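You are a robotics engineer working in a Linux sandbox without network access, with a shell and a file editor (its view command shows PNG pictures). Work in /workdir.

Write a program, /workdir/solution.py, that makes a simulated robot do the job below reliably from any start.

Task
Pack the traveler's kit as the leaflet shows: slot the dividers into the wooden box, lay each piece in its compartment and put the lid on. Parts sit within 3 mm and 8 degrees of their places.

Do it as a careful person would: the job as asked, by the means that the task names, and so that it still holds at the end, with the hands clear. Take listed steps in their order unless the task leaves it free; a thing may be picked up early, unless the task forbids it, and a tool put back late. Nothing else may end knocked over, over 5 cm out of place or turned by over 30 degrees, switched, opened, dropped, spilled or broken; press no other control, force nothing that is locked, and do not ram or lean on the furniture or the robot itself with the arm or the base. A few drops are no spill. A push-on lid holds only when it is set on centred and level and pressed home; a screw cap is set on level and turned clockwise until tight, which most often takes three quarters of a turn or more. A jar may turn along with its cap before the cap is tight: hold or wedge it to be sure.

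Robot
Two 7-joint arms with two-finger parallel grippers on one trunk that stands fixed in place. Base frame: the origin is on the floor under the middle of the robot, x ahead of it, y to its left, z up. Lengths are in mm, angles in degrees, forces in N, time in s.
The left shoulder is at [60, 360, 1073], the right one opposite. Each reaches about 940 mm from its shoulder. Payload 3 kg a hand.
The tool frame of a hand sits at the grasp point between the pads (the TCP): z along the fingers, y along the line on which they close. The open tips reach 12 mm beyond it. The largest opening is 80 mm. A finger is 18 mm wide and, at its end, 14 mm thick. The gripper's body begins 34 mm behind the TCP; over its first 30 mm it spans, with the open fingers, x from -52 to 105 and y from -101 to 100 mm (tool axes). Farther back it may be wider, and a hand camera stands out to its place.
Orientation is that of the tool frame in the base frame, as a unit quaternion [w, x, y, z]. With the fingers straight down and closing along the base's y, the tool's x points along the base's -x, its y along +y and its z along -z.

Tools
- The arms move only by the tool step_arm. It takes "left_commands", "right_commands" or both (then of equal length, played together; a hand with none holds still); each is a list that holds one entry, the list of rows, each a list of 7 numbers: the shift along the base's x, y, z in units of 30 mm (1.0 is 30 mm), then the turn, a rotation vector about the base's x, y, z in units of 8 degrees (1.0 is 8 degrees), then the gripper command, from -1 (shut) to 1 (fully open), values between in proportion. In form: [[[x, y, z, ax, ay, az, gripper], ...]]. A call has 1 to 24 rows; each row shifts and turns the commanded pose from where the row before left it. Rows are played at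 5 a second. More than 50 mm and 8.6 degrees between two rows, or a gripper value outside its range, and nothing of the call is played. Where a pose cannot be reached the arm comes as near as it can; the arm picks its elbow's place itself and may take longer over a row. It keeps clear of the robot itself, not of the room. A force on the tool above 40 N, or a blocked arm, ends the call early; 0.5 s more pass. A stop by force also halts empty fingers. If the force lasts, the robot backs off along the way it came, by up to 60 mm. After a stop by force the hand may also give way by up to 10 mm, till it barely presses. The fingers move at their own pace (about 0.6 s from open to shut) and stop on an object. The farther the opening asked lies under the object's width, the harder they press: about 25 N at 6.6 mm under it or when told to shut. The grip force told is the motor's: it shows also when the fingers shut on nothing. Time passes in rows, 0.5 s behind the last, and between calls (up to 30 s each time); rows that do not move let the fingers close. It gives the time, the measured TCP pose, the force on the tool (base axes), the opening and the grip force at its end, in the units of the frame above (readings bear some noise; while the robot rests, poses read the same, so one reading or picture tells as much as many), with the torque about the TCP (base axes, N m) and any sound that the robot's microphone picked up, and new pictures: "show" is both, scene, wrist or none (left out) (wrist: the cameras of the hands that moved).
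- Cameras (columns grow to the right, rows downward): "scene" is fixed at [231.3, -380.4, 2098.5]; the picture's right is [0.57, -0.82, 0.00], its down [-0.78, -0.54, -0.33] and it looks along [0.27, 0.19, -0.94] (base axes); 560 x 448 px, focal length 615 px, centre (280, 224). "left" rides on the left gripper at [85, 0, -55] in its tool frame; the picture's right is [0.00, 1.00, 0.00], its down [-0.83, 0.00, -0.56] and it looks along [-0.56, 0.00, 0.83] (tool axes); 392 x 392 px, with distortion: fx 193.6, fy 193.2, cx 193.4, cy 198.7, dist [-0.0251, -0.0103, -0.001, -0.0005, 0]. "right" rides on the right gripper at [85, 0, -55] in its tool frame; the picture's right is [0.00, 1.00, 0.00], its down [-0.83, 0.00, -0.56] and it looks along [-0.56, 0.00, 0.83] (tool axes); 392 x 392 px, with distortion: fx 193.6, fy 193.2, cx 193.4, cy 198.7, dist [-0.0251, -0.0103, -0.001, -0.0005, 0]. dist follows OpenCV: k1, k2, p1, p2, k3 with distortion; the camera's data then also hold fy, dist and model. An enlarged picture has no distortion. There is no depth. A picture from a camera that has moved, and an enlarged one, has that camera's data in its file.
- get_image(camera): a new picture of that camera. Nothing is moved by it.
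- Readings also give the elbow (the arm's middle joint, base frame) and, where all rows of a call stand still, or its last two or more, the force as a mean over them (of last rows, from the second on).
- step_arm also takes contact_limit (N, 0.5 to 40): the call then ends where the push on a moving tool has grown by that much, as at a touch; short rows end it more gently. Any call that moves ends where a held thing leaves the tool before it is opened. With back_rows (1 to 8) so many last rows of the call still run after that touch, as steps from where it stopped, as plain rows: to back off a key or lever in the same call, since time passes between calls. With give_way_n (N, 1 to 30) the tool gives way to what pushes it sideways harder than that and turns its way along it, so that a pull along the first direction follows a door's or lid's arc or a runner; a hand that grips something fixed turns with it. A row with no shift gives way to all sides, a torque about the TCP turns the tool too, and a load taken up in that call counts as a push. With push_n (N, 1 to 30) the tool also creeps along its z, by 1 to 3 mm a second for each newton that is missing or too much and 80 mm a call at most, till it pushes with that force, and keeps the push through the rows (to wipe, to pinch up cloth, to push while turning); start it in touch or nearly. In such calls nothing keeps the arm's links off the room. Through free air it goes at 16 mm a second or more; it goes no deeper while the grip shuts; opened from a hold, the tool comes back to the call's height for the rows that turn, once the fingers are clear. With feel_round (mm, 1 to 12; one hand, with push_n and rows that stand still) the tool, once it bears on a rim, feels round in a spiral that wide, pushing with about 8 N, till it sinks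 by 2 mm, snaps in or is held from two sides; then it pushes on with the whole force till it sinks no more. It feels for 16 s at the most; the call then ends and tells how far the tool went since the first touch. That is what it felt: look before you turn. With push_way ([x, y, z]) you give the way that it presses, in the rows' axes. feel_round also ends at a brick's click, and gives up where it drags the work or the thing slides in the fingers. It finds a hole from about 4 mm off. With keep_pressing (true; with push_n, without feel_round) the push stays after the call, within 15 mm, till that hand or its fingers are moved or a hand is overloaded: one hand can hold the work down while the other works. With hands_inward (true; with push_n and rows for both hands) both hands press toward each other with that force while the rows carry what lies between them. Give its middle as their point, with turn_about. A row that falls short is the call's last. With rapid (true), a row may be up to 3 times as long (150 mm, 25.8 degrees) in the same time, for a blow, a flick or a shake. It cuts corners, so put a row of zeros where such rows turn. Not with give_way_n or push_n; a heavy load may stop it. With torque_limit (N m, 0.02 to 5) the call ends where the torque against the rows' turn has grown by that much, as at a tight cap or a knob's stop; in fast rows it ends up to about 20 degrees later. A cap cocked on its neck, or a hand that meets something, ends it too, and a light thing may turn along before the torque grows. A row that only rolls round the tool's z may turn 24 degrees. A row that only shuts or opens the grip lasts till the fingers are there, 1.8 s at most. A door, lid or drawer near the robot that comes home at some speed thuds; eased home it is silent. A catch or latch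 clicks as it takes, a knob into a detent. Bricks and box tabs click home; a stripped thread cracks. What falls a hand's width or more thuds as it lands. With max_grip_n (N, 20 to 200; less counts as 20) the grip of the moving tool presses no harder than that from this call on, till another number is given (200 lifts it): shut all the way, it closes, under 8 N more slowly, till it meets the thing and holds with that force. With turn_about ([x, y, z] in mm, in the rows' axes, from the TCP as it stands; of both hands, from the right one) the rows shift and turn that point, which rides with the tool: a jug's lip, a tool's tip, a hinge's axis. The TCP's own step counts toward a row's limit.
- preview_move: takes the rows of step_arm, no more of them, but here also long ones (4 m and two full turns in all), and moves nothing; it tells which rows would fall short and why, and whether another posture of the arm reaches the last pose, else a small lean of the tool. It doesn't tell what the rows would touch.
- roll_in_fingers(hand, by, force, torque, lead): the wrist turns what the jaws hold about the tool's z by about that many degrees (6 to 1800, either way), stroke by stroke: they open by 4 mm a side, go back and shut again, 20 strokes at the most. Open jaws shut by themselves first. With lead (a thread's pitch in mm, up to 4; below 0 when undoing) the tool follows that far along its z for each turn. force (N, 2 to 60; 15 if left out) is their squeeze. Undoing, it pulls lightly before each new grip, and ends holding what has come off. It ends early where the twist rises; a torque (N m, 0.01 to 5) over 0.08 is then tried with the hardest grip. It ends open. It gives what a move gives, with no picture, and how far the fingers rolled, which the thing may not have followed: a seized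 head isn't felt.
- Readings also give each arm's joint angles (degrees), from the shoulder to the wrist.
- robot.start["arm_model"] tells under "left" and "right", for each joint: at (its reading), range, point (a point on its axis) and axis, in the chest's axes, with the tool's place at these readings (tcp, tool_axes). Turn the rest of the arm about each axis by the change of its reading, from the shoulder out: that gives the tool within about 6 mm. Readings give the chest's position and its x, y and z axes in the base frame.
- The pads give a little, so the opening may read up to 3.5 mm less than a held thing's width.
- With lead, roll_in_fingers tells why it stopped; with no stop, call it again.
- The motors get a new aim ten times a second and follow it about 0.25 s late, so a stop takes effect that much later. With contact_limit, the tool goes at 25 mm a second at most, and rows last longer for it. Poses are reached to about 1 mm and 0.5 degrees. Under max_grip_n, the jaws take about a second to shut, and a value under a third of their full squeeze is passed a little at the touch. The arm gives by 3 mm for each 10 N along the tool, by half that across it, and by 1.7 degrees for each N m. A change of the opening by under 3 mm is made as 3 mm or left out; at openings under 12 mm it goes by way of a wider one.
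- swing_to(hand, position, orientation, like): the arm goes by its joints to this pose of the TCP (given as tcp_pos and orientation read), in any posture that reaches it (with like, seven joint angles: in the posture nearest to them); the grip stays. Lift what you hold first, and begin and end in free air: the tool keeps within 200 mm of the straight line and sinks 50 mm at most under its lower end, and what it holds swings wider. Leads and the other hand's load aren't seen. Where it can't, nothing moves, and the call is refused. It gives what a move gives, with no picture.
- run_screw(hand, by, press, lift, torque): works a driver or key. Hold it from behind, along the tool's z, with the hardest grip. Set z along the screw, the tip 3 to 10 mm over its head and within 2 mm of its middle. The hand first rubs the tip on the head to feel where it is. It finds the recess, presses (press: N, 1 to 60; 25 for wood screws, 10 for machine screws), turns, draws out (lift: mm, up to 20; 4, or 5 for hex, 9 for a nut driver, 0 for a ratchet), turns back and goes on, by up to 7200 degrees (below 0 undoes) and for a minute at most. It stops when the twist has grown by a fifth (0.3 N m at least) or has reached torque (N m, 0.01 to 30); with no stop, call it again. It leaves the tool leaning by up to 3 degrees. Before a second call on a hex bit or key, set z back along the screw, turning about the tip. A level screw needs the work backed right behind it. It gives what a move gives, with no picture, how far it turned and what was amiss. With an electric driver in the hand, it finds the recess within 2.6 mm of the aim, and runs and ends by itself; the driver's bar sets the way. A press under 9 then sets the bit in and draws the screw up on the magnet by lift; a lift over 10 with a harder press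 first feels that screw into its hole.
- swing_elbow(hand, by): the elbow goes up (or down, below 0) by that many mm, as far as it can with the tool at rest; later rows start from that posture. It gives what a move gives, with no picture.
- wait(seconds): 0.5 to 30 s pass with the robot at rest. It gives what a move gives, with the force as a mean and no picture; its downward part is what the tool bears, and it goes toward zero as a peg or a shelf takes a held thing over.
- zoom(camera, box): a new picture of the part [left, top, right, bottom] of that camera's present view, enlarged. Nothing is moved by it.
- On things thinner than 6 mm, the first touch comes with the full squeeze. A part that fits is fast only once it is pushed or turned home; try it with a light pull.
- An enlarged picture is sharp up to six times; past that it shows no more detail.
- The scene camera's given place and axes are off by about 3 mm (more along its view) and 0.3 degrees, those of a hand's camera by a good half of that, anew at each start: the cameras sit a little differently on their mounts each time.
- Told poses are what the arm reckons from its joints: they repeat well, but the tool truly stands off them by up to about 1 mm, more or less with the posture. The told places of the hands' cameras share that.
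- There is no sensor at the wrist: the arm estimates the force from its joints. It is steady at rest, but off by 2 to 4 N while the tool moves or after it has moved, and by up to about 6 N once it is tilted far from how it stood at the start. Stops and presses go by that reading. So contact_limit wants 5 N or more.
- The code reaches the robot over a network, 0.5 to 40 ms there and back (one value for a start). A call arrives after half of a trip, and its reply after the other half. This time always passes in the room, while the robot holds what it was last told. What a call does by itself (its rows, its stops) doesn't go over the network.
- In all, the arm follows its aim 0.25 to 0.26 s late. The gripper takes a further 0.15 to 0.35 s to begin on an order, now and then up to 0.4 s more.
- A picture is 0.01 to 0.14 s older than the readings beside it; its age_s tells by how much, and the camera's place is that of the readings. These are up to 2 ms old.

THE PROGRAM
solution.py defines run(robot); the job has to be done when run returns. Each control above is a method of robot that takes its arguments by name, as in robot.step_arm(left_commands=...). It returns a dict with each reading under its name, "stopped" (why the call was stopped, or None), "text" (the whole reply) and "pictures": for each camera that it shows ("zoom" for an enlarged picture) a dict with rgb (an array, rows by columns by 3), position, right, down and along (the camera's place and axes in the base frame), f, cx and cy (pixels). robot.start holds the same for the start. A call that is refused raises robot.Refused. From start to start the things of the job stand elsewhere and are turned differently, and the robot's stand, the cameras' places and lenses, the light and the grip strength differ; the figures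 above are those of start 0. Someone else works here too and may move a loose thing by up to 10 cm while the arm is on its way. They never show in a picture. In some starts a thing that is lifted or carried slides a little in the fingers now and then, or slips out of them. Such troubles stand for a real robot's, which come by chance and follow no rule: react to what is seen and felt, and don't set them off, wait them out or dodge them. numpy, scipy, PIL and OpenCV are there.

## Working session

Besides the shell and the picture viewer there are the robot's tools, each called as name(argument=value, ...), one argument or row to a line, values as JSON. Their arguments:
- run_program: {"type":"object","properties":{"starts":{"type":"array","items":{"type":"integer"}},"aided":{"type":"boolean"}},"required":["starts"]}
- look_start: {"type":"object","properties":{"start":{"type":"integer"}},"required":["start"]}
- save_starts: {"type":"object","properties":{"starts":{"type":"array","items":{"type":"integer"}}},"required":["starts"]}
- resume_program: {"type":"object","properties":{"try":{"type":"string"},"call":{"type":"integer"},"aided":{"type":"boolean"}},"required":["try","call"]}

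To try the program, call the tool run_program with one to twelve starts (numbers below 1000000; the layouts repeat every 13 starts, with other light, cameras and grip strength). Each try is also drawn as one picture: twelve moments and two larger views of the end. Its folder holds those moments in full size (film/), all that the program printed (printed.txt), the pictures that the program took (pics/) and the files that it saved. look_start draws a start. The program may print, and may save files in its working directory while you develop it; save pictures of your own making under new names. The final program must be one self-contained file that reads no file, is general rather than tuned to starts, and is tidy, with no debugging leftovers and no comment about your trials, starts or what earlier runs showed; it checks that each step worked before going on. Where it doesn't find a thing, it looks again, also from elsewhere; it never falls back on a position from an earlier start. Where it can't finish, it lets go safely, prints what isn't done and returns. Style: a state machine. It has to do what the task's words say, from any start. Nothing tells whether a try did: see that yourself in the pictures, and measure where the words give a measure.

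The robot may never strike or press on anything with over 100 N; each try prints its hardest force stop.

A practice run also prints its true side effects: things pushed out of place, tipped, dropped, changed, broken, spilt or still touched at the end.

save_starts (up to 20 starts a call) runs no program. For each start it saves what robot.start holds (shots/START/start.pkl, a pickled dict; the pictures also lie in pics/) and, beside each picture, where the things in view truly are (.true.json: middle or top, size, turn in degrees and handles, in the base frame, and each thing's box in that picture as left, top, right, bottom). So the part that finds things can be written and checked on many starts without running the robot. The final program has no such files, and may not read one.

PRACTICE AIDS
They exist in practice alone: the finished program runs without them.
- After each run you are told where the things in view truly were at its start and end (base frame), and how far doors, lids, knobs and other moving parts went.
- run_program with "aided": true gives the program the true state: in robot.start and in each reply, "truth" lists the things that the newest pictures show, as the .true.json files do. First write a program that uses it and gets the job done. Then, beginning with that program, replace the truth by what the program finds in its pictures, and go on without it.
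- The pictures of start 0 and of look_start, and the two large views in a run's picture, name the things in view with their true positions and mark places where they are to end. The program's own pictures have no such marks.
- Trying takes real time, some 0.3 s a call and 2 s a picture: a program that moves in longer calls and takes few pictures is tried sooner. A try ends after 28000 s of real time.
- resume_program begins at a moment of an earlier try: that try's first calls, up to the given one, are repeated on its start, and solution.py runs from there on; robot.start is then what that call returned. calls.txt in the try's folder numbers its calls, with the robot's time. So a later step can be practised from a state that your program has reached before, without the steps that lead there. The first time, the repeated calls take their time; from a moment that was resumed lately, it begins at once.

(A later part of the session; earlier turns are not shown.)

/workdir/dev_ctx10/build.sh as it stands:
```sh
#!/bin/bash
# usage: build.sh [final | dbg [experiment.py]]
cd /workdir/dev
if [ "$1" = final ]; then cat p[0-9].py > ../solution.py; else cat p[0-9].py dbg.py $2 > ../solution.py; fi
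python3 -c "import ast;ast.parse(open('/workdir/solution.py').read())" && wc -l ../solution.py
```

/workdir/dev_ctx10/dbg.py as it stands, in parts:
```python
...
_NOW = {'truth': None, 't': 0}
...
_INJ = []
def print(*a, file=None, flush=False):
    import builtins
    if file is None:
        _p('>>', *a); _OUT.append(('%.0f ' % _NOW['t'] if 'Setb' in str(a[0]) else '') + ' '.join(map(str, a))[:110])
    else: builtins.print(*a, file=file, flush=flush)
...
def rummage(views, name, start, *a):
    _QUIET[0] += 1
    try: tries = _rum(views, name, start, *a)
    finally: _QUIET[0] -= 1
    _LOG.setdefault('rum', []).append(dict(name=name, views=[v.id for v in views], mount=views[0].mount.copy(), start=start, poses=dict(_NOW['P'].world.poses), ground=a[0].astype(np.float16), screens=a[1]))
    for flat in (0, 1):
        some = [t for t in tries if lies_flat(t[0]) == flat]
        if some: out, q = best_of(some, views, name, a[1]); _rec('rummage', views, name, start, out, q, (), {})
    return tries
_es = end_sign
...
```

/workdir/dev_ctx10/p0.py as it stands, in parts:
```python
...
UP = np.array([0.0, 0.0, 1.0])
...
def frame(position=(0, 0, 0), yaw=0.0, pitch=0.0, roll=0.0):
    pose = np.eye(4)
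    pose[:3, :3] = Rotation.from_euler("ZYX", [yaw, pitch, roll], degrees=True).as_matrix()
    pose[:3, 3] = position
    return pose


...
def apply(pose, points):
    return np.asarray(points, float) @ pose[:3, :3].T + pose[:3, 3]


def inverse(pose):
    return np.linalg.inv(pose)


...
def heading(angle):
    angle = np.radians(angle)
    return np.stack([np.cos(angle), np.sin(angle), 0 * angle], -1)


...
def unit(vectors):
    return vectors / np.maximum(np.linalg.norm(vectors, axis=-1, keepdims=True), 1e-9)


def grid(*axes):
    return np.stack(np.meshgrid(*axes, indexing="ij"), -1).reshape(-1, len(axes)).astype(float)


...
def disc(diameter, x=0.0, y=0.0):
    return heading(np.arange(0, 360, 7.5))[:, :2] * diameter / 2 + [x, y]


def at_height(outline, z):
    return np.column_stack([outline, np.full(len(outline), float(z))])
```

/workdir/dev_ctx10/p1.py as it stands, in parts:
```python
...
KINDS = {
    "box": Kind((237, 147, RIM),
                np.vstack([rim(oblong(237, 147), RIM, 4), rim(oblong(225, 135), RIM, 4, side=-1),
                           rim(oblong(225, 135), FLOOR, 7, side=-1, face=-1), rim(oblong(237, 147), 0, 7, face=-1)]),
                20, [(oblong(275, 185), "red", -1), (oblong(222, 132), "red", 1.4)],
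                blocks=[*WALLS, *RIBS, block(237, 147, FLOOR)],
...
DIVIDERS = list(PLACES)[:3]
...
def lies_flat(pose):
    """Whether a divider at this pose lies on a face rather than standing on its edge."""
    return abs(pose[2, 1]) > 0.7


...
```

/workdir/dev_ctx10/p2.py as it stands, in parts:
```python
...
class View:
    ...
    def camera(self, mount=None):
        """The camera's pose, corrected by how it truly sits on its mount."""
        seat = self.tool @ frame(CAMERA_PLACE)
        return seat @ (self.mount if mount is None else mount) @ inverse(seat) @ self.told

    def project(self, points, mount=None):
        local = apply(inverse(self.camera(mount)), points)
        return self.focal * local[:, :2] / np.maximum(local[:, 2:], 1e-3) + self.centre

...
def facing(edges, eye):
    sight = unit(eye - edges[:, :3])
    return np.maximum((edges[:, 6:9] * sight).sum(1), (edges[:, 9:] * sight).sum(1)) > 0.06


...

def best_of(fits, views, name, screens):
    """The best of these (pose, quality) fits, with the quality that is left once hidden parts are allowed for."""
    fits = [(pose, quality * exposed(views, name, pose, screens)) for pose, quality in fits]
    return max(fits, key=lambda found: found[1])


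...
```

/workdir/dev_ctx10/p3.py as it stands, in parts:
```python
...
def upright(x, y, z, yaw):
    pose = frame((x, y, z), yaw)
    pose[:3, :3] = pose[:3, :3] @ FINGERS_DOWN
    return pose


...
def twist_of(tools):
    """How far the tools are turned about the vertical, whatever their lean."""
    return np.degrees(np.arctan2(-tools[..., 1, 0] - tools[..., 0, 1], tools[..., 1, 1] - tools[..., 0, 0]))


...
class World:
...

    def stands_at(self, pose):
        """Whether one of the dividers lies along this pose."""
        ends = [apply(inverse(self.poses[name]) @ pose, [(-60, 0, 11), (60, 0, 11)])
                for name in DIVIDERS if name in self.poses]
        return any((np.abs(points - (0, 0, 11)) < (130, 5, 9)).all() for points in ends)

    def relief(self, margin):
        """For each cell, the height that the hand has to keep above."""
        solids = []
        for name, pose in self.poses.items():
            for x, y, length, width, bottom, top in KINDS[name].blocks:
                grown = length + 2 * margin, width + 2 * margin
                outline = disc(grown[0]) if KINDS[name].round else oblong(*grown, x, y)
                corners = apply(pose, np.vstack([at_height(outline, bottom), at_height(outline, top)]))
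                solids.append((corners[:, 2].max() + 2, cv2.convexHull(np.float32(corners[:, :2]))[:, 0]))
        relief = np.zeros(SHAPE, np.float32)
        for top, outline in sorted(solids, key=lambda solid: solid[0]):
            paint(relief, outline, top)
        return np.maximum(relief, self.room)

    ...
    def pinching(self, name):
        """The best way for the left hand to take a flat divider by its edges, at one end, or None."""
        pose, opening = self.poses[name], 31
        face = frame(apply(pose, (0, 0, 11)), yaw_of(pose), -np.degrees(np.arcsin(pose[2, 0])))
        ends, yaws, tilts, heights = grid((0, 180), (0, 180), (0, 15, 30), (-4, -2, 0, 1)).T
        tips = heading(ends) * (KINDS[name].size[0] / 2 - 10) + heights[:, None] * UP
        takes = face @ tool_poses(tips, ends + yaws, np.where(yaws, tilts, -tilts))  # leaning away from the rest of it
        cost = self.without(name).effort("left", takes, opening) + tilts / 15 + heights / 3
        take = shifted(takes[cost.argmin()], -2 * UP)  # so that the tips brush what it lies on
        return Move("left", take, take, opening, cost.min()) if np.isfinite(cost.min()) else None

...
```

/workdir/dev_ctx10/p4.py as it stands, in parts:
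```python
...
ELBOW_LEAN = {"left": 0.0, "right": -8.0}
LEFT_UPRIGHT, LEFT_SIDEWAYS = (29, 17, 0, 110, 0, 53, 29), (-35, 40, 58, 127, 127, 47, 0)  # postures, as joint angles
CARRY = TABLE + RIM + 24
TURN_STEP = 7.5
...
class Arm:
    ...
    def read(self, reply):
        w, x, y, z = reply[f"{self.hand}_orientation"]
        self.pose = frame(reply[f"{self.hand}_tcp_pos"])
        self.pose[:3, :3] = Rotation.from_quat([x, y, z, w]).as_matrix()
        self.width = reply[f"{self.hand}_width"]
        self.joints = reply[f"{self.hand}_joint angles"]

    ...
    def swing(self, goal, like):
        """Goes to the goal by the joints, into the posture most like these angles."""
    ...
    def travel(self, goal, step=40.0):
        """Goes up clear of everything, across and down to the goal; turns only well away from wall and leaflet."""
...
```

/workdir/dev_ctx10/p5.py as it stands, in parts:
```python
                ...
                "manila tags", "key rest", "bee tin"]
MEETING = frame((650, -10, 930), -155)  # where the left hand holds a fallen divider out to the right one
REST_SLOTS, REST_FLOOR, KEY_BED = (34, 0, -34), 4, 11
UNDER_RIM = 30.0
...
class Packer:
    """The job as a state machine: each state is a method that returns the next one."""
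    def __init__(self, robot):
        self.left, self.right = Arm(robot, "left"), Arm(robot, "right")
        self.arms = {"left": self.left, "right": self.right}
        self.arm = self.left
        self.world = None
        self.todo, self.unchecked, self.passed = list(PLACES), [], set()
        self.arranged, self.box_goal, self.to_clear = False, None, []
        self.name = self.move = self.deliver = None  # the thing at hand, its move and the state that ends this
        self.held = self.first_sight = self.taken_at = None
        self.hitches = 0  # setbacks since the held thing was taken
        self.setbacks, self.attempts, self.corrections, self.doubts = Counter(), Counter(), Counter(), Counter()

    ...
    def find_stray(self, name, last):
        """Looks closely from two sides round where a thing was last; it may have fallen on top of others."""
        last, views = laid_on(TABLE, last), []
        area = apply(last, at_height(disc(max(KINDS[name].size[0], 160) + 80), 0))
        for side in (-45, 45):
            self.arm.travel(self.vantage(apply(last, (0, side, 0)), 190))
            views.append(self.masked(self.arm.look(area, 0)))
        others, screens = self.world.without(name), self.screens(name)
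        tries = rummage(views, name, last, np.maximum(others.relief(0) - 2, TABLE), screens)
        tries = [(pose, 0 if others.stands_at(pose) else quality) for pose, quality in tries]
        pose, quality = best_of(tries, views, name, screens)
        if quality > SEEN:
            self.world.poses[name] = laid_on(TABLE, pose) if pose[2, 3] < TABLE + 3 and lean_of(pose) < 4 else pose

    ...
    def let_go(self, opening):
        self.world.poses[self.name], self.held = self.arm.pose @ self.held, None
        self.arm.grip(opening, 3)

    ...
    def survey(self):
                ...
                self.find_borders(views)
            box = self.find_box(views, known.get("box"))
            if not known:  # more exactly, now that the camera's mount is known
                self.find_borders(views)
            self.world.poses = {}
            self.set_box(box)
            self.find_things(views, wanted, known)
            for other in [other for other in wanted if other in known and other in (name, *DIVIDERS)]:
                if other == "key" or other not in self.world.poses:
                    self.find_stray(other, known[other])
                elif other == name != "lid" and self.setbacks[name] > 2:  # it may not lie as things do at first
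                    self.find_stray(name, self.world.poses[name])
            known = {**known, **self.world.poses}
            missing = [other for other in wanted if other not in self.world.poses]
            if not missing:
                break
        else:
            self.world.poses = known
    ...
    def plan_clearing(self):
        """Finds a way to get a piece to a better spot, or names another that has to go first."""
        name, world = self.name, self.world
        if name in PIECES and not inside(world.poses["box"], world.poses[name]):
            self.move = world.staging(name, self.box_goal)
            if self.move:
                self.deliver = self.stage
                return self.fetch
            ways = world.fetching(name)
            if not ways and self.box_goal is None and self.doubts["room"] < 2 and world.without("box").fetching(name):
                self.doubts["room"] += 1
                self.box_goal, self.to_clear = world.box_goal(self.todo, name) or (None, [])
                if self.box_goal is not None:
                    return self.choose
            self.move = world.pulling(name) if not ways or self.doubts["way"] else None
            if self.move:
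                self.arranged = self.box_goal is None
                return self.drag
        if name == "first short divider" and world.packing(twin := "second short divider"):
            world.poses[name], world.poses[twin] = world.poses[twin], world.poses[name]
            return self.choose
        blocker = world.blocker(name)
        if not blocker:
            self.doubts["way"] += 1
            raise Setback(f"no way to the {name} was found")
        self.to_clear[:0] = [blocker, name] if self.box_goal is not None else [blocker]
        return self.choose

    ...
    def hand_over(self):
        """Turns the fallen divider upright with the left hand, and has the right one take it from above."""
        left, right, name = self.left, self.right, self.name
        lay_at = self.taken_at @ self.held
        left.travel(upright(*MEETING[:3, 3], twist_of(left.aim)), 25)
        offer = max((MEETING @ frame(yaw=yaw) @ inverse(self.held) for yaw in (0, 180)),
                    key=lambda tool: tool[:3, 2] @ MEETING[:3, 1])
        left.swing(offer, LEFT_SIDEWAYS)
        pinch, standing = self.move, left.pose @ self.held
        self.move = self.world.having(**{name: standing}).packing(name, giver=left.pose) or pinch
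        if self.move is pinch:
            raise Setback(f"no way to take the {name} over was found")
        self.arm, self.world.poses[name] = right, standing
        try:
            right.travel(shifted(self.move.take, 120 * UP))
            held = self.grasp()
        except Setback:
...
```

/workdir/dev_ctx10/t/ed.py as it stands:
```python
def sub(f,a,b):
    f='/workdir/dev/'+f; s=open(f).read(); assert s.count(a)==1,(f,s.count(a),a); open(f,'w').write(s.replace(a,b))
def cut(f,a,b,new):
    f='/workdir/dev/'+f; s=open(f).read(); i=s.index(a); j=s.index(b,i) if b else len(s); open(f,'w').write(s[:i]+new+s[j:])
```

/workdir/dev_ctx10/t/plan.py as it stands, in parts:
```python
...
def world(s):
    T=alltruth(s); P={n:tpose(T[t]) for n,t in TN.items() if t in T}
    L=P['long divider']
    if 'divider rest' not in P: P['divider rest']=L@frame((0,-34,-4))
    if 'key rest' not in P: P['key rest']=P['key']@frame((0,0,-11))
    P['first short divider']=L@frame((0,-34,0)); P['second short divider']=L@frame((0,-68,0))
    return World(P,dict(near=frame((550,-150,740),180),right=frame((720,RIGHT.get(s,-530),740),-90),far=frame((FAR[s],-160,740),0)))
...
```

resume_program(
  try="042_start132",
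  call=175,
)

```text
start 132: the program ran to its end; ended at 379 s after 42 calls; force stops 0; side effects: kb cross1 is still touched; picture: runs/043_start132/film.png
truly, at the start (base frame, mm): keepsake box middle [824.0, -139.0, 760.0], turned -89.0 degrees; long divider middle [657.0, 49.0, 755.0], turned -89.0 degrees; short divider middle [589.0, 48.0, 755.0], turned -89.0 degrees; short divider middle [623.0, 49.0, 755.0], turned -89.0 degrees; bee seal tin middle [709.0, -136.0, 748.0], turned -69.0 degrees; tree seal tin middle [594.0, -492.0, 748.0], turned -32.0 degrees; teal washi tape middle [810.0, -453.0, 747.0], turned 35.0 degrees; postage stamp box middle [596.0, -247.0, 748.0], turned 171.0 degrees; pink ticket bundle middle [643.0, -368.0, 748.0], turned -115.0 degrees; manila tag bundle middle [781.0, -342.0, 747.0], turned -58.0 degrees; red washi tape middle [852.0, -318.0, 747.0], turned -6.0 degrees; little brass key middle [587.0, -153.0, 753.0], turned -98.0 degrees; keepsake box lid middle [786.0, 132.0, 756.0], turned -102.0 degrees; key rest middle [586.0, -152.0, 745.0], turned -98.0 degrees; divider rest middle [623.0, 49.0, 746.0], turned -89.0 degrees
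truly, at the end (base frame, mm): keepsake box middle [743.0, -139.0, 760.0], turned -90.0 degrees; long divider middle [744.0, -138.0, 756.0], turned -90.0 degrees; short divider middle [589.0, 48.0, 755.0], turned -89.0 degrees; short divider middle [637.0, -68.0, 906.0], turned -103.0 degrees; bee seal tin middle [720.0, -400.0, 748.0], turned -92.0 degrees; tree seal tin middle [594.0, -492.0, 748.0], turned -32.0 degrees; teal washi tape middle [810.0, -453.0, 747.0], turned 35.0 degrees; postage stamp box middle [596.0, -247.0, 748.0], turned 171.0 degrees; pink ticket bundle middle [643.0, -368.0, 748.0], turned -115.0 degrees; manila tag bundle middle [781.0, -342.0, 747.0], turned -58.0 degrees; red washi tape middle [852.0, -318.0, 747.0], turned -6.0 degrees; little brass key middle [587.0, -153.0, 753.0], turned -98.0 degrees; keepsake box lid middle [786.0, 132.0, 756.0], turned -102.0 degrees; divider rest middle [623.0, 49.0, 746.0], turned -89.0 degrees; key rest middle [586.0, -152.0, 745.0], turned -98.0 degrees; teal box inner wall middle [735.0, 327.0, 741.0], turned to -0.0 degrees (shut 90.0, open 0.0)
truly, parts that move: teal box left front ear turns from 90 (shut) to 0 (open) degrees: -0 at the start, -0 to -0 on the way, -0 at the end; teal box left side turns from 90 (shut) to 0 (open) degrees: 0 at the start, 0 to 0 on the way, 0 at the end; teal box left back ear turns from 90 (shut) to 0 (open) degrees: 0 at the start, 0 to 0 on the way, 0 at the end; teal box inner wall turns from 90 (shut) to 0 (open) degrees: -0 at the start, -0 to -0 on the way, -0 at the end
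(650, -10, 930) -65 1 ([-20, 46, 47, 112, 119, 46, -81], 21.1, None) True ([24, 32, -1, 116, 133, 68, -67], 21.1, None) True ([-20, 46, 48, 112, 119, 46, -81], 21.1, None) True
(650, -10, 930) -65 -1 X it found no way there; no X it found no way there; no X it found no way there; no
(650, -10, 930) -90 1 ([-24, 56, 51, 103, 75, 52, -54], 21.1, None) True ([-24, 56, 51, 103, 74, 51, -54], 21.1, None) True ([-5, 44, 26, 102, 92, 68, -56], 21.1, None) True
(650, -10, 930) -90 -1 ([-43, 97, 80, 109, 7, 24, -198], 21.1, None) True ([-43, 96, 80, 109, 8, 25, -199], 21.1, None) True ([-43, 97, 80, 109, 7, 24, -198], 21.1, None) True
(600, 30, 960) -65 1 ([-31, 36, 54, 127, 121, 50, -82], 21.1, None) True ([26, 21, -6, 130, 132, 71, -67], 21.1, None) True ([-32, 36, 54, 127, 121, 50, -82], 20.7, None) True
(600, 30, 960) -65 -1 X it found no way there; no X it found no way there; no X it found no way there; no
(600, 30, 960) -90 1 ([-52, 83, 79, 122, 30, 24, -33], 20.7, None) True ([10, 29, 5, 117, 100, 80, -58], 20.7, None) True ([-8, 32, 24, 117, 94, 72, -58], 20.7, None) True
(600, 30, 960) -90 -1 ([-55, 98, 80, 124, -1, 21, -191], 20.7, None) True ([-55, 98, 80, 124, -2, 20, -190], 20.7, None) True ([-55, 98, 80, 124, -3, 21, -190], 20.7, None) True
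```

```bash
cd /workdir; cat > /tmp/e1.py <<'EOF'
exec(open('/workdir/dev/t/ed.py').read())
# hand-over
sub('p4.py','''LEFT_UPRIGHT, LEFT_SIDEWAYS = (29, 17, 0, 110, 0, 53, 29), (-35, 40, 58, 127, 127, 47, 0)  # postures, as joint angles
''','''LEFT_UPRIGHT = (29, 17, 0, 110, 0, 53, 29)  # the joint angles of an easy posture with the fingers down
''')
sub('p5.py','''MEETING = frame((650, -10, 930), -155)  # where the left hand holds a fallen divider out to the right one
''','''OFFER = frame((600, 30, 960), -150, 0, -90)  # how the left hand holds a fallen divider out to the right one
''')
sub('p5.py','''        left.travel(upright(*MEETING[:3, 3], twist_of(left.aim)), 25)
        offer = max((MEETING @ frame(yaw=yaw) @ inverse(self.held) for yaw in (0, 180)),
                    key=lambda tool: tool[:3, 2] @ MEETING[:3, 1])
        left.swing(offer, LEFT_SIDEWAYS)
''','''        offer = OFFER @ frame(yaw=180 * ((OFFER @ self.held)[2, 2] < 0))  # with its upper edge up
        left.travel(upright(*offer[:3, 3], 50 * offer[2, 1] - 30), 25)
        left.swing(offer, left.joints)
''')
# where it was let go
sub('p5.py','''        self.held = self.first_sight = self.taken_at = None
''','''        self.held = self.first_sight = self.taken_at = None
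        self.left_at = {}  # where each thing last left the fingers
''')
sub('p5.py','''        self.world.poses[self.name], self.held = self.arm.pose @ self.held, None
''','''        self.world.poses[self.name] = self.left_at[self.name] = self.arm.pose @ self.held
        self.held = None
''')
sub('p5.py','''                if other == "key" or other not in self.world.poses:
''','''                if other in DIVIDERS and other in self.left_at:
                    self.find_stray(other, self.left_at[other])
                elif other == "key" or other not in self.world.poses:
''')
sub('p5.py','''            world.poses[name], world.poses[twin] = world.poses[twin], world.poses[name]
''','''            world.poses[name], world.poses[twin] = world.poses[twin], world.poses[name]
            self.left_at[twin] = self.left_at.pop(name, world.poses[twin])
''')
sub('p5.py','''        area = apply(last, at_height(disc(max(KINDS[name].size[0], 160) + 80), 0))
''','''        area = apply(last, at_height(disc(KINDS[name].size[0] + 170), 0))
''')
sub('p5.py','''        tries = [(pose, 0 if others.stands_at(pose) else quality) for pose, quality in tries]
''','''        tries = [(pose, quality - accounted_for(views, name, pose, others.poses)) for pose, quality in tries]
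''')
cut('p3.py','    def stands_at(self','    def relief(self','')
sub('p2.py','''def best_of(fits,''','''def traces(view, name, pose):
    """Where a thing's edges show in the picture, and which way they run there."""
    edges = KINDS[name].edges
    edges = edges[facing(edges, apply(inverse(pose), view.camera()[:3, 3]))]
    pixels = view.project(apply(pose, edges[:, :3]))
    return pixels, unit(view.project(apply(pose, edges[:, :3] + edges[:, 3:6])) - pixels)


def accounted_for(views, name, pose, others):
    """The share of a thing's edges that, at this pose, would only be those of the other things."""
    shares = []
    for view in views:
        pixels, ways = traces(view, name, pose)
        known, known_ways = map(np.vstack, zip(*(traces(view, *other) for other in others.items())))
        off = pixels[:, None] - known
        along, across = (np.abs((off * way).sum(-1)) for way in (known_ways, known_ways[:, ::-1] * [1, -1]))
        shares.append(((along < 5) & (across < 2) & (np.abs(ways @ known_ways.T) > 0.97)).any(1).mean())
    return np.mean(shares)


def best_of(fits,''')
sub('p3.py','''        ends, yaws, tilts, heights = grid((0, 180), (0, 180), (0, 15, 30), (-4, -2, 0, 1)).T
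        tips = heading(ends) * (KINDS[name].size[0] / 2 - 10) + heights[:, None] * UP
''','''        ends, yaws, tilts, insets, heights = grid((0, 180), (0, 180), (0, 15, 30), (10, 5, 0), (-4, -2, 0, 1)).T
        tips = heading(ends) * (KINDS[name].size[0] / 2 - insets[:, None]) + heights[:, None] * UP
''')
sub('p3.py','''+ tilts / 15 + heights / 3
''','''+ tilts / 15 - insets / 8 + heights / 3
''')
sub('dbg.py','''    for flat in (0, 1):
        some = [t for t in tries if lies_flat(t[0]) == flat]
''','''    for flat in (0, 1):
        others = {n: p for n, p in _NOW['P'].world.poses.items() if n != name}
        some = [(p, q - accounted_for(views, name, p, others)) for p, q in tries if lies_flat(p) == flat]
''')
EOF
python3 /tmp/e1.py; cat > dev/inj2.py <<'EOF'
MOST_SETBACKS = 8
_run0 = _run
def experiment(robot):
    rng = np.random.default_rng(int(abs(robot.start['left_tcp_pos'][0]) * 10 + abs(robot.start['right_tcp_pos'][1]) * 1000))
    for n in DIVIDERS: _INJ.append([n, 'level', int(rng.integers(3, 12))])
    print(str([i[2] for i in _INJ]))
    ch = Packer.choose
    def choose(s):
        if not s.unchecked and s.todo[0] == 'bee tin': print('dividers done'); s.todo = []; return s.finish
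        return ch(s)
    Packer.choose = choose
    _run0(robot)
EOF
dev/build.sh dbg inj2.py; python3 - <<'EOF'
exec(open('/workdir/dev/t/lib.py').read())
print(OFFER.round(2))
EOF
```

```text
2335 ../solution.py
[[-8.7e-01  0.0e+00  5.0e-01  6.0e+02]
 [-5.0e-01 -0.0e+00 -8.7e-01  3.0e+01]
 [ 0.0e+00 -1.0e+00  0.0e+00  9.6e+02]
 [ 0.0e+00  0.0e+00  0.0e+00  1.0e+00]]
```

run_program(
  starts=[131,132,133,134,135],
  aided=true,
)

```text
start 131: the program ran to its end; ended at 895 s after 590 calls; force stops 0; side effects: none; picture: runs/044_start131/film.png
truly, at the start (base frame, mm): keepsake box middle [795.0, -131.0, 760.0], turned -92.0 degrees; long divider middle [671.0, 136.0, 755.0], turned -79.0 degrees; short divider middle [605.0, 123.0, 755.0], turned -79.0 degrees; short divider middle [638.0, 130.0, 755.0], turned -79.0 degrees; bee seal tin middle [896.0, -335.0, 748.0], turned 111.0 degrees; tree seal tin middle [833.0, -459.0, 748.0], turned 161.0 degrees; teal washi tape middle [913.0, -122.0, 747.0], turned 162.0 degrees; postage stamp box middle [613.0, -37.0, 748.0], turned -133.0 degrees; pink ticket bundle middle [627.0, -424.0, 748.0], turned 36.0 degrees; manila tag bundle middle [781.0, -364.0, 747.0], turned -44.0 degrees; red washi tape middle [600.0, -257.0, 747.0], turned -128.0 degrees; little brass key middle [671.0, -240.0, 753.0], turned -73.0 degrees; keepsake box lid middle [824.0, 148.0, 756.0], turned -105.0 degrees; key rest middle [670.0, -239.0, 745.0], turned -73.0 degrees; divider rest middle [638.0, 130.0, 746.0], turned -79.0 degrees; teal box inner wall middle [735.0, 327.0, 741.0], turned to -0.0 degrees (shut 90.0, open 0.0)
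truly, at the end (base frame, mm): keepsake box middle [738.0, -130.0, 760.0], turned -52.0 degrees; long divider middle [739.0, -131.0, 756.0], turned -52.0 degrees; short divider middle [605.0, 123.0, 755.0], turned -79.0 degrees; short divider middle [652.0, 115.0, 753.0], turned -78.0 degrees; bee seal tin middle [896.0, -335.0, 748.0], turned 111.0 degrees; tree seal tin middle [833.0, -459.0, 748.0], turned 161.0 degrees; teal washi tape middle [913.0, -122.0, 747.0], turned 162.0 degrees; postage stamp box middle [613.0, -37.0, 748.0], turned -133.0 degrees; pink ticket bundle middle [627.0, -424.0, 748.0], turned 36.0 degrees; manila tag bundle middle [781.0, -364.0, 747.0], turned -44.0 degrees; red washi tape middle [600.0, -257.0, 747.0], turned -128.0 degrees; little brass key middle [671.0, -240.0, 753.0], turned -73.0 degrees; keepsake box lid middle [824.0, 148.0, 756.0], turned -105.0 degrees; key rest middle [670.0, -239.0, 745.0], turned -73.0 degrees; teal box left front ear middle [607.0, 387.0, 741.0], turned to -0.0 degrees (shut 90.0, open 0.0); teal box left side middle [606.0, 489.0, 741.0], turned to 0.0 degrees (shut 90.0, open 0.0)
truly, parts that move: teal box inner wall turns from 90 (shut) to 0 (open) degrees: -0 at the start, -0 to -0 on the way, -0 at the end; teal box left front ear turns from 90 (shut) to 0 (open) degrees: -0 at the start, -0 to -0 on the way, -0 at the end; teal box left side turns from 90 (shut) to 0 (open) degrees: 0 at the start, 0 to 0 on the way, 0 at the end; teal box wall top turns from 90 (shut) to 0 (open) degrees: -0 at the start, -0 to -0 on the way, -0 at the end; teal box left back ear turns from 90 (shut) to 0 (open) degrees: 0 at the start, 0 to 0 on the way, 0 at the end
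[5, 4, 5]
118 Setback: the held thing slipped out of the fingers.
273 Setback: the held thing slipped out of the fingers.
346 Setback: it found no way there; nothing moved.
434 Setback: it found no way there; nothing moved.
523 Setback: it found no way there; nothing moved.
610 Setback: it found no way there; nothing moved.
701 Setback: it found no way there; nothing moved.
789 Setback: it found no way there; nothing moved.
876 Setback: it found no way there; nothing moved.
Not done: first short divider, second short divider, bee tin, tree tin, teal tape, stamp box, pink tickets, ma
pics 80 cpu 130

start 132: the program ran to its end; ended at 614 s after 384 calls; force stops 0; side effects: none; picture: runs/044_start132/film.png
truly, at the start (base frame, mm): keepsake box middle [824.0, -139.0, 760.0], turned -89.0 degrees; long divider middle [657.0, 49.0, 755.0], turned -89.0 degrees; short divider middle [589.0, 48.0, 755.0], turned -89.0 degrees; short divider middle [623.0, 49.0, 755.0], turned -89.0 degrees; bee seal tin middle [709.0, -136.0, 748.0], turned -69.0 degrees; tree seal tin middle [594.0, -492.0, 748.0], turned -32.0 degrees; teal washi tape middle [810.0, -453.0, 747.0], turned 35.0 degrees; postage stamp box middle [596.0, -247.0, 748.0], turned 171.0 degrees; pink ticket bundle middle [643.0, -368.0, 748.0], turned -115.0 degrees; manila tag bundle middle [781.0, -342.0, 747.0], turned -58.0 degrees; red washi tape middle [852.0, -318.0, 747.0], turned -6.0 degrees; little brass key middle [587.0, -153.0, 753.0], turned -98.0 degrees; keepsake box lid middle [786.0, 132.0, 756.0], turned -102.0 degrees; key rest middle [586.0, -152.0, 745.0], turned -98.0 degrees; divider rest middle [623.0, 49.0, 746.0], turned -89.0 degrees
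truly, at the end (base frame, mm): keepsake box middle [744.0, -139.0, 760.0], turned -90.0 degrees; long divider middle [632.0, -25.0, 759.0], turned -88.0 degrees; short divider middle [589.0, 48.0, 755.0], turned -89.0 degrees; short divider middle [622.0, 49.0, 755.0], turned -89.0 degrees; bee seal tin middle [719.0, -400.0, 748.0], turned -91.0 degrees; tree seal tin middle [594.0, -492.0, 748.0], turned -32.0 degrees; teal washi tape middle [810.0, -453.0, 747.0], turned 35.0 degrees; postage stamp box middle [596.0, -247.0, 748.0], turned 171.0 degrees; pink ticket bundle middle [643.0, -368.0, 748.0], turned -115.0 degrees; manila tag bundle middle [781.0, -342.0, 747.0], turned -58.0 degrees; red washi tape middle [852.0, -318.0, 747.0], turned -6.0 degrees; little brass key middle [587.0, -153.0, 753.0], turned -98.0 degrees; keepsake box lid middle [786.0, 132.0, 756.0], turned -102.0 degrees; key rest middle [586.0, -152.0, 745.0], turned -98.0 degrees; teal box left front ear middle [607.0, 387.0, 741.0], turned to -0.0 degrees (shut 90.0, open 0.0); teal box left side middle [606.0, 489.0, 741.0], turned to 0.0 degrees (shut 90.0, open 0.0)
truly, parts that move: teal box left front ear turns from 90 (shut) to 0 (open) degrees: -0 at the start, -0 to -0 on the way, -0 at the end; teal box left side turns from 90 (shut) to 0 (open) degrees: 0 at the start, 0 to 0 on the way, 0 at the end; teal box left back ear turns from 90 (shut) to 0 (open) degrees: 0 at the start, 0 to 0 on the way, 0 at the end; teal box inner wall turns from 90 (shut) to 0 (open) degrees: -0 at the start, -0 to -0 on the way, -0 at the end
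[7, 7, 4]
129 Setback: the held thing slipped out of the fingers.
180 Setback: no way to the long divider was found.
227 Setback: no way to the long divider was found.
291 Setback: no way to the long divider was found.
354 Setback: no way to the long divider was found.
401 Setback: no way to the long divider was found.
503 Setback: no way to the long divider was found.
548 Setback: no way to the long divider was found.
608 Setback: the long divider is not where it was.
Not done: long divider, first short divider, second short divider, bee tin, tree tin, teal tape, stamp box, pi
pics 84 cpu 221

start 133: the program ran to its end; ended at 818 s after 520 calls; force stops 0; side effects: none; picture: runs/044_start133/film.png
truly, at the start (base frame, mm): keepsake box middle [775.0, -130.0, 760.0], turned -90.0 degrees; long divider middle [667.0, 100.0, 755.0], turned -83.0 degrees; short divider middle [600.0, 92.0, 755.0], turned -83.0 degrees; short divider middle [634.0, 96.0, 755.0], turned -83.0 degrees; bee seal tin middle [902.0, -206.0, 748.0], turned -170.0 degrees; tree seal tin middle [643.0, -263.0, 748.0], turned -152.0 degrees; teal washi tape middle [916.0, -462.0, 747.0], turned -75.0 degrees; postage stamp box middle [790.0, -375.0, 748.0], turned -126.0 degrees; pink ticket bundle middle [647.0, -409.0, 748.0], turned -55.0 degrees; manila tag bundle middle [857.0, -303.0, 747.0], turned 94.0 degrees; red washi tape middle [778.0, -442.0, 747.0], turned 156.0 degrees; little brass key middle [605.0, -123.0, 753.0], turned -56.0 degrees; keepsake box lid middle [799.0, 139.0, 756.0], turned -89.0 degrees; divider rest middle [634.0, 96.0, 746.0], turned -83.0 degrees; key rest middle [604.0, -123.0, 745.0], turned -56.0 degrees; teal box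 inner wall middle [735.0, 327.0, 741.0], turned to -0.0 degrees (shut 90.0, open 0.0)
truly, at the end (base frame, mm): keepsake box middle [752.0, -140.0, 760.0], turned -85.0 degrees; long divider middle [699.0, -65.0, 773.0], turned -79.0 degrees; short divider middle [600.0, 92.0, 755.0], turned -83.0 degrees; short divider middle [634.0, 96.0, 755.0], turned -83.0 degrees; bee seal tin middle [902.0, -206.0, 748.0], turned -170.0 degrees; tree seal tin middle [643.0, -263.0, 748.0], turned -152.0 degrees; teal washi tape middle [916.0, -462.0, 747.0], turned -75.0 degrees; postage stamp box middle [790.0, -375.0, 748.0], turned -126.0 degrees; pink ticket bundle middle [647.0, -409.0, 748.0], turned -55.0 degrees; manila tag bundle middle [857.0, -303.0, 747.0], turned 94.0 degrees; red washi tape middle [778.0, -442.0, 747.0], turned 156.0 degrees; little brass key middle [605.0, -123.0, 753.0], turned -56.0 degrees; keepsake box lid middle [799.0, 139.0, 756.0], turned -89.0 degrees; teal box left front ear middle [607.0, 387.0, 741.0], turned to -0.0 degrees (shut 90.0, open 0.0); teal box left side middle [606.0, 489.0, 741.0], turned to 0.0 degrees (shut 90.0, open 0.0); key rest middle [604.0, -123.0, 745.0], turned -56.0 degrees
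truly, parts that move: teal box inner wall turns from 90 (shut) to 0 (open) degrees: -0 at the start, -0 to -0 on the way, -0 at the end; teal box left front ear turns from 90 (shut) to 0 (open) degrees: -0 at the start, -0 to -0 on the way, -0 at the end; teal box left side turns from 90 (shut) to 0 (open) degrees: 0 at the start, 0 to 0 on the way, 0 at the end; teal box left back ear turns from 90 (shut) to 0 (open) degrees: 0 at the start, 0 to 0 on the way, 0 at the end
[11, 4, 6]
101 Setback: the held thing slipped out of the fingers.
178 Setback: it found no way there; nothing moved.
269 Setback: it found no way there; nothing moved.
361 Setback: it found no way there; nothing moved.
447 Setback: it found no way there; nothing moved.
536 Setback: it found no way there; nothing moved.
624 Setback: it found no way there; nothing moved.
713 Setback: it found no way there; nothing moved.
802 Setback: it found no way there; nothing moved.
Not done: long divider, first short divider, second short divider, bee tin, tree tin, teal tape, stamp box, pi
pics 76 cpu 157

start 134: the program ran to its end; ended at 495 s after 341 calls; force stops 0; side effects: none; picture: runs/044_start134/film.png
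truly, at the start (base frame, mm): keepsake box middle [740.0, -222.0, 760.0], turned -91.0 degrees; long divider middle [683.0, 70.0, 755.0], turned -88.0 degrees; short divider middle [615.0, 68.0, 755.0], turned -88.0 degrees; short divider middle [649.0, 69.0, 755.0], turned -88.0 degrees; bee seal tin middle [881.0, -251.0, 748.0], turned 26.0 degrees; tree seal tin middle [606.0, -402.0, 748.0], turned -94.0 degrees; teal washi tape middle [809.0, -517.0, 747.0], turned 174.0 degrees; postage stamp box middle [644.0, -583.0, 748.0], turned 174.0 degrees; pink ticket bundle middle [856.0, -423.0, 748.0], turned 136.0 degrees; manila tag bundle middle [683.0, -411.0, 747.0], turned 3.0 degrees; red washi tape middle [780.0, -452.0, 747.0], turned 159.0 degrees; little brass key middle [609.0, -237.0, 753.0], turned -112.0 degrees; keepsake box lid middle [823.0, 61.0, 756.0], turned -94.0 degrees; divider rest middle [649.0, 69.0, 746.0], turned -88.0 degrees; teal box inner wall middle [735.0, 227.0, 741.0], turned to -0.0 degrees (shut 90.0, open 0.0); teal box wall top middle [735.0, 257.0, 741.0], turned to -0.0 degrees (shut 90.0, open 0.0)
truly, at the end (base frame, mm): keepsake box middle [740.0, -222.0, 760.0], turned -90.0 degrees; long divider middle [740.0, -222.0, 756.0], turned -90.0 degrees; short divider middle [740.0, -246.0, 756.0], turned 180.0 degrees; short divider middle [740.0, -176.0, 756.0], turned 0.0 degrees; bee seal tin middle [881.0, -251.0, 748.0], turned 26.0 degrees; tree seal tin middle [606.0, -402.0, 748.0], turned -94.0 degrees; teal washi tape middle [809.0, -517.0, 747.0], turned 174.0 degrees; postage stamp box middle [644.0, -583.0, 748.0], turned 174.0 degrees; pink ticket bundle middle [856.0, -423.0, 748.0], turned 136.0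 degrees; manila tag bundle middle [683.0, -411.0, 747.0], turned 3.0 degrees; red washi tape middle [780.0, -452.0, 747.0], turned 159.0 degrees; little brass key middle [609.0, -237.0, 753.0], turned -112.0 degrees; keepsake box lid middle [823.0, 61.0, 756.0], turned -94.0 degrees; key rest middle [609.0, -235.0, 745.0], turned -112.0 degrees; teal box left side middle [606.0, 389.0, 741.0], turned to 0.0 degrees (shut 90.0, open 0.0); teal box left back ear middle [607.0, 490.0, 741.0], turned to 0.0 degrees (shut 90.0, open 0.0)
truly, parts that move: teal box inner wall turns from 90 (shut) to 0 (open) degrees: -0 at the start, -0 to -0 on the way, -0 at the end; teal box wall top turns from 90 (shut) to 0 (open) degrees: -0 at the start, -0 to -0 on the way, -0 at the end; teal box left side turns from 90 (shut) to 0 (open) degrees: 0 at the start, 0 to 0 on the way, 0 at the end; teal box left back ear turns from 90 (shut) to 0 (open) degrees: 0 at the start, 0 to 0 on the way, 0 at the end; teal box left front ear turns from 90 (shut) to 0 (open) degrees: -0 at the start, -0 to -0 on the way, -0 at the end
[3, 8, 8]
72 Setback: the held thing slipped out of the fingers.
188 Setback: the held thing slipped out of the fingers.
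351 Setback: the held thing slipped out of the fingers.
dividers done
pics 57 cpu 52

start 135: the program ran to its end; ended at 455 s after 330 calls; force stops 0; side effects: none; picture: runs/044_start135/film.png
truly, at the start (base frame, mm): keepsake box middle [750.0, -150.0, 760.0], turned -93.0 degrees; long divider middle [688.0, 114.0, 755.0], turned -78.0 degrees; short divider middle [621.0, 100.0, 755.0], turned -78.0 degrees; short divider middle [654.0, 107.0, 755.0], turned -78.0 degrees; bee seal tin middle [882.0, -303.0, 748.0], turned -91.0 degrees; tree seal tin middle [715.0, -486.0, 748.0], turned -117.0 degrees; teal washi tape middle [647.0, -407.0, 747.0], turned -81.0 degrees; postage stamp box middle [867.0, -479.0, 748.0], turned 154.0 degrees; pink ticket bundle middle [629.0, -330.0, 748.0], turned 179.0 degrees; manila tag bundle middle [741.0, -406.0, 747.0], turned 152.0 degrees; red washi tape middle [727.0, -328.0, 747.0], turned 53.0 degrees; little brass key middle [593.0, -64.0, 753.0], turned -63.0 degrees; keepsake box lid middle [820.0, 151.0, 756.0], turned -90.0 degrees; divider rest middle [654.0, 107.0, 746.0], turned -78.0 degrees; key rest middle [591.0, -63.0, 745.0], turned -63.0 degrees; teal box left front ear middle [607.0, 387.0, 741.0], turned to -0.0 degrees (shut 90.0, open 0.0)
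truly, at the end (base frame, mm): keepsake box middle [748.0, -145.0, 760.0], turned -92.0 degrees; long divider middle [748.0, -145.0, 756.0], turned -92.0 degrees; short divider middle [750.0, -100.0, 756.0], turned 178.0 degrees; short divider middle [747.0, -169.0, 756.0], turned 178.0 degrees; bee seal tin middle [882.0, -303.0, 748.0], turned -91.0 degrees; tree seal tin middle [715.0, -486.0, 748.0], turned -117.0 degrees; teal washi tape middle [647.0, -407.0, 747.0], turned -81.0 degrees; postage stamp box middle [867.0, -479.0, 748.0], turned 154.0 degrees; pink ticket bundle middle [629.0, -330.0, 748.0], turned 179.0 degrees; manila tag bundle middle [741.0, -406.0, 747.0], turned 152.0 degrees; red washi tape middle [727.0, -328.0, 747.0], turned 53.0 degrees; little brass key middle [593.0, -64.0, 753.0], turned -63.0 degrees; keepsake box lid middle [820.0, 151.0, 756.0], turned -90.0 degrees; teal box left front ear middle [607.0, 387.0, 741.0], turned to -0.0 degrees (shut 90.0, open 0.0); teal box left side middle [606.0, 489.0, 741.0], turned to 0.0 degrees (shut 90.0, open 0.0); teal box left back ear middle [607.0, 590.0, 741.0], turned to 0.0 degrees (shut 90.0, open 0.0)
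truly, parts that move: teal box left front ear turns from 90 (shut) to 0 (open) degrees: -0 at the start, -0 to -0 on the way, -0 at the end; teal box left side turns from 90 (shut) to 0 (open) degrees: 0 at the start, 0 to 0 on the way, 0 at the end; teal box left back ear turns from 90 (shut) to 0 (open) degrees: 0 at the start, 0 to 0 on the way, 0 at the end; teal box inner wall turns from 90 (shut) to 0 (open) degrees: -0 at the start, -0 to -0 on the way, -0 at the end
[10, 6, 7]
73 Setback: the held thing slipped out of the fingers.
208 Setback: the held thing slipped out of the fingers.
360 Setback: the held thing slipped out of the fingers.
dividers done
pics 59 cpu 65
```

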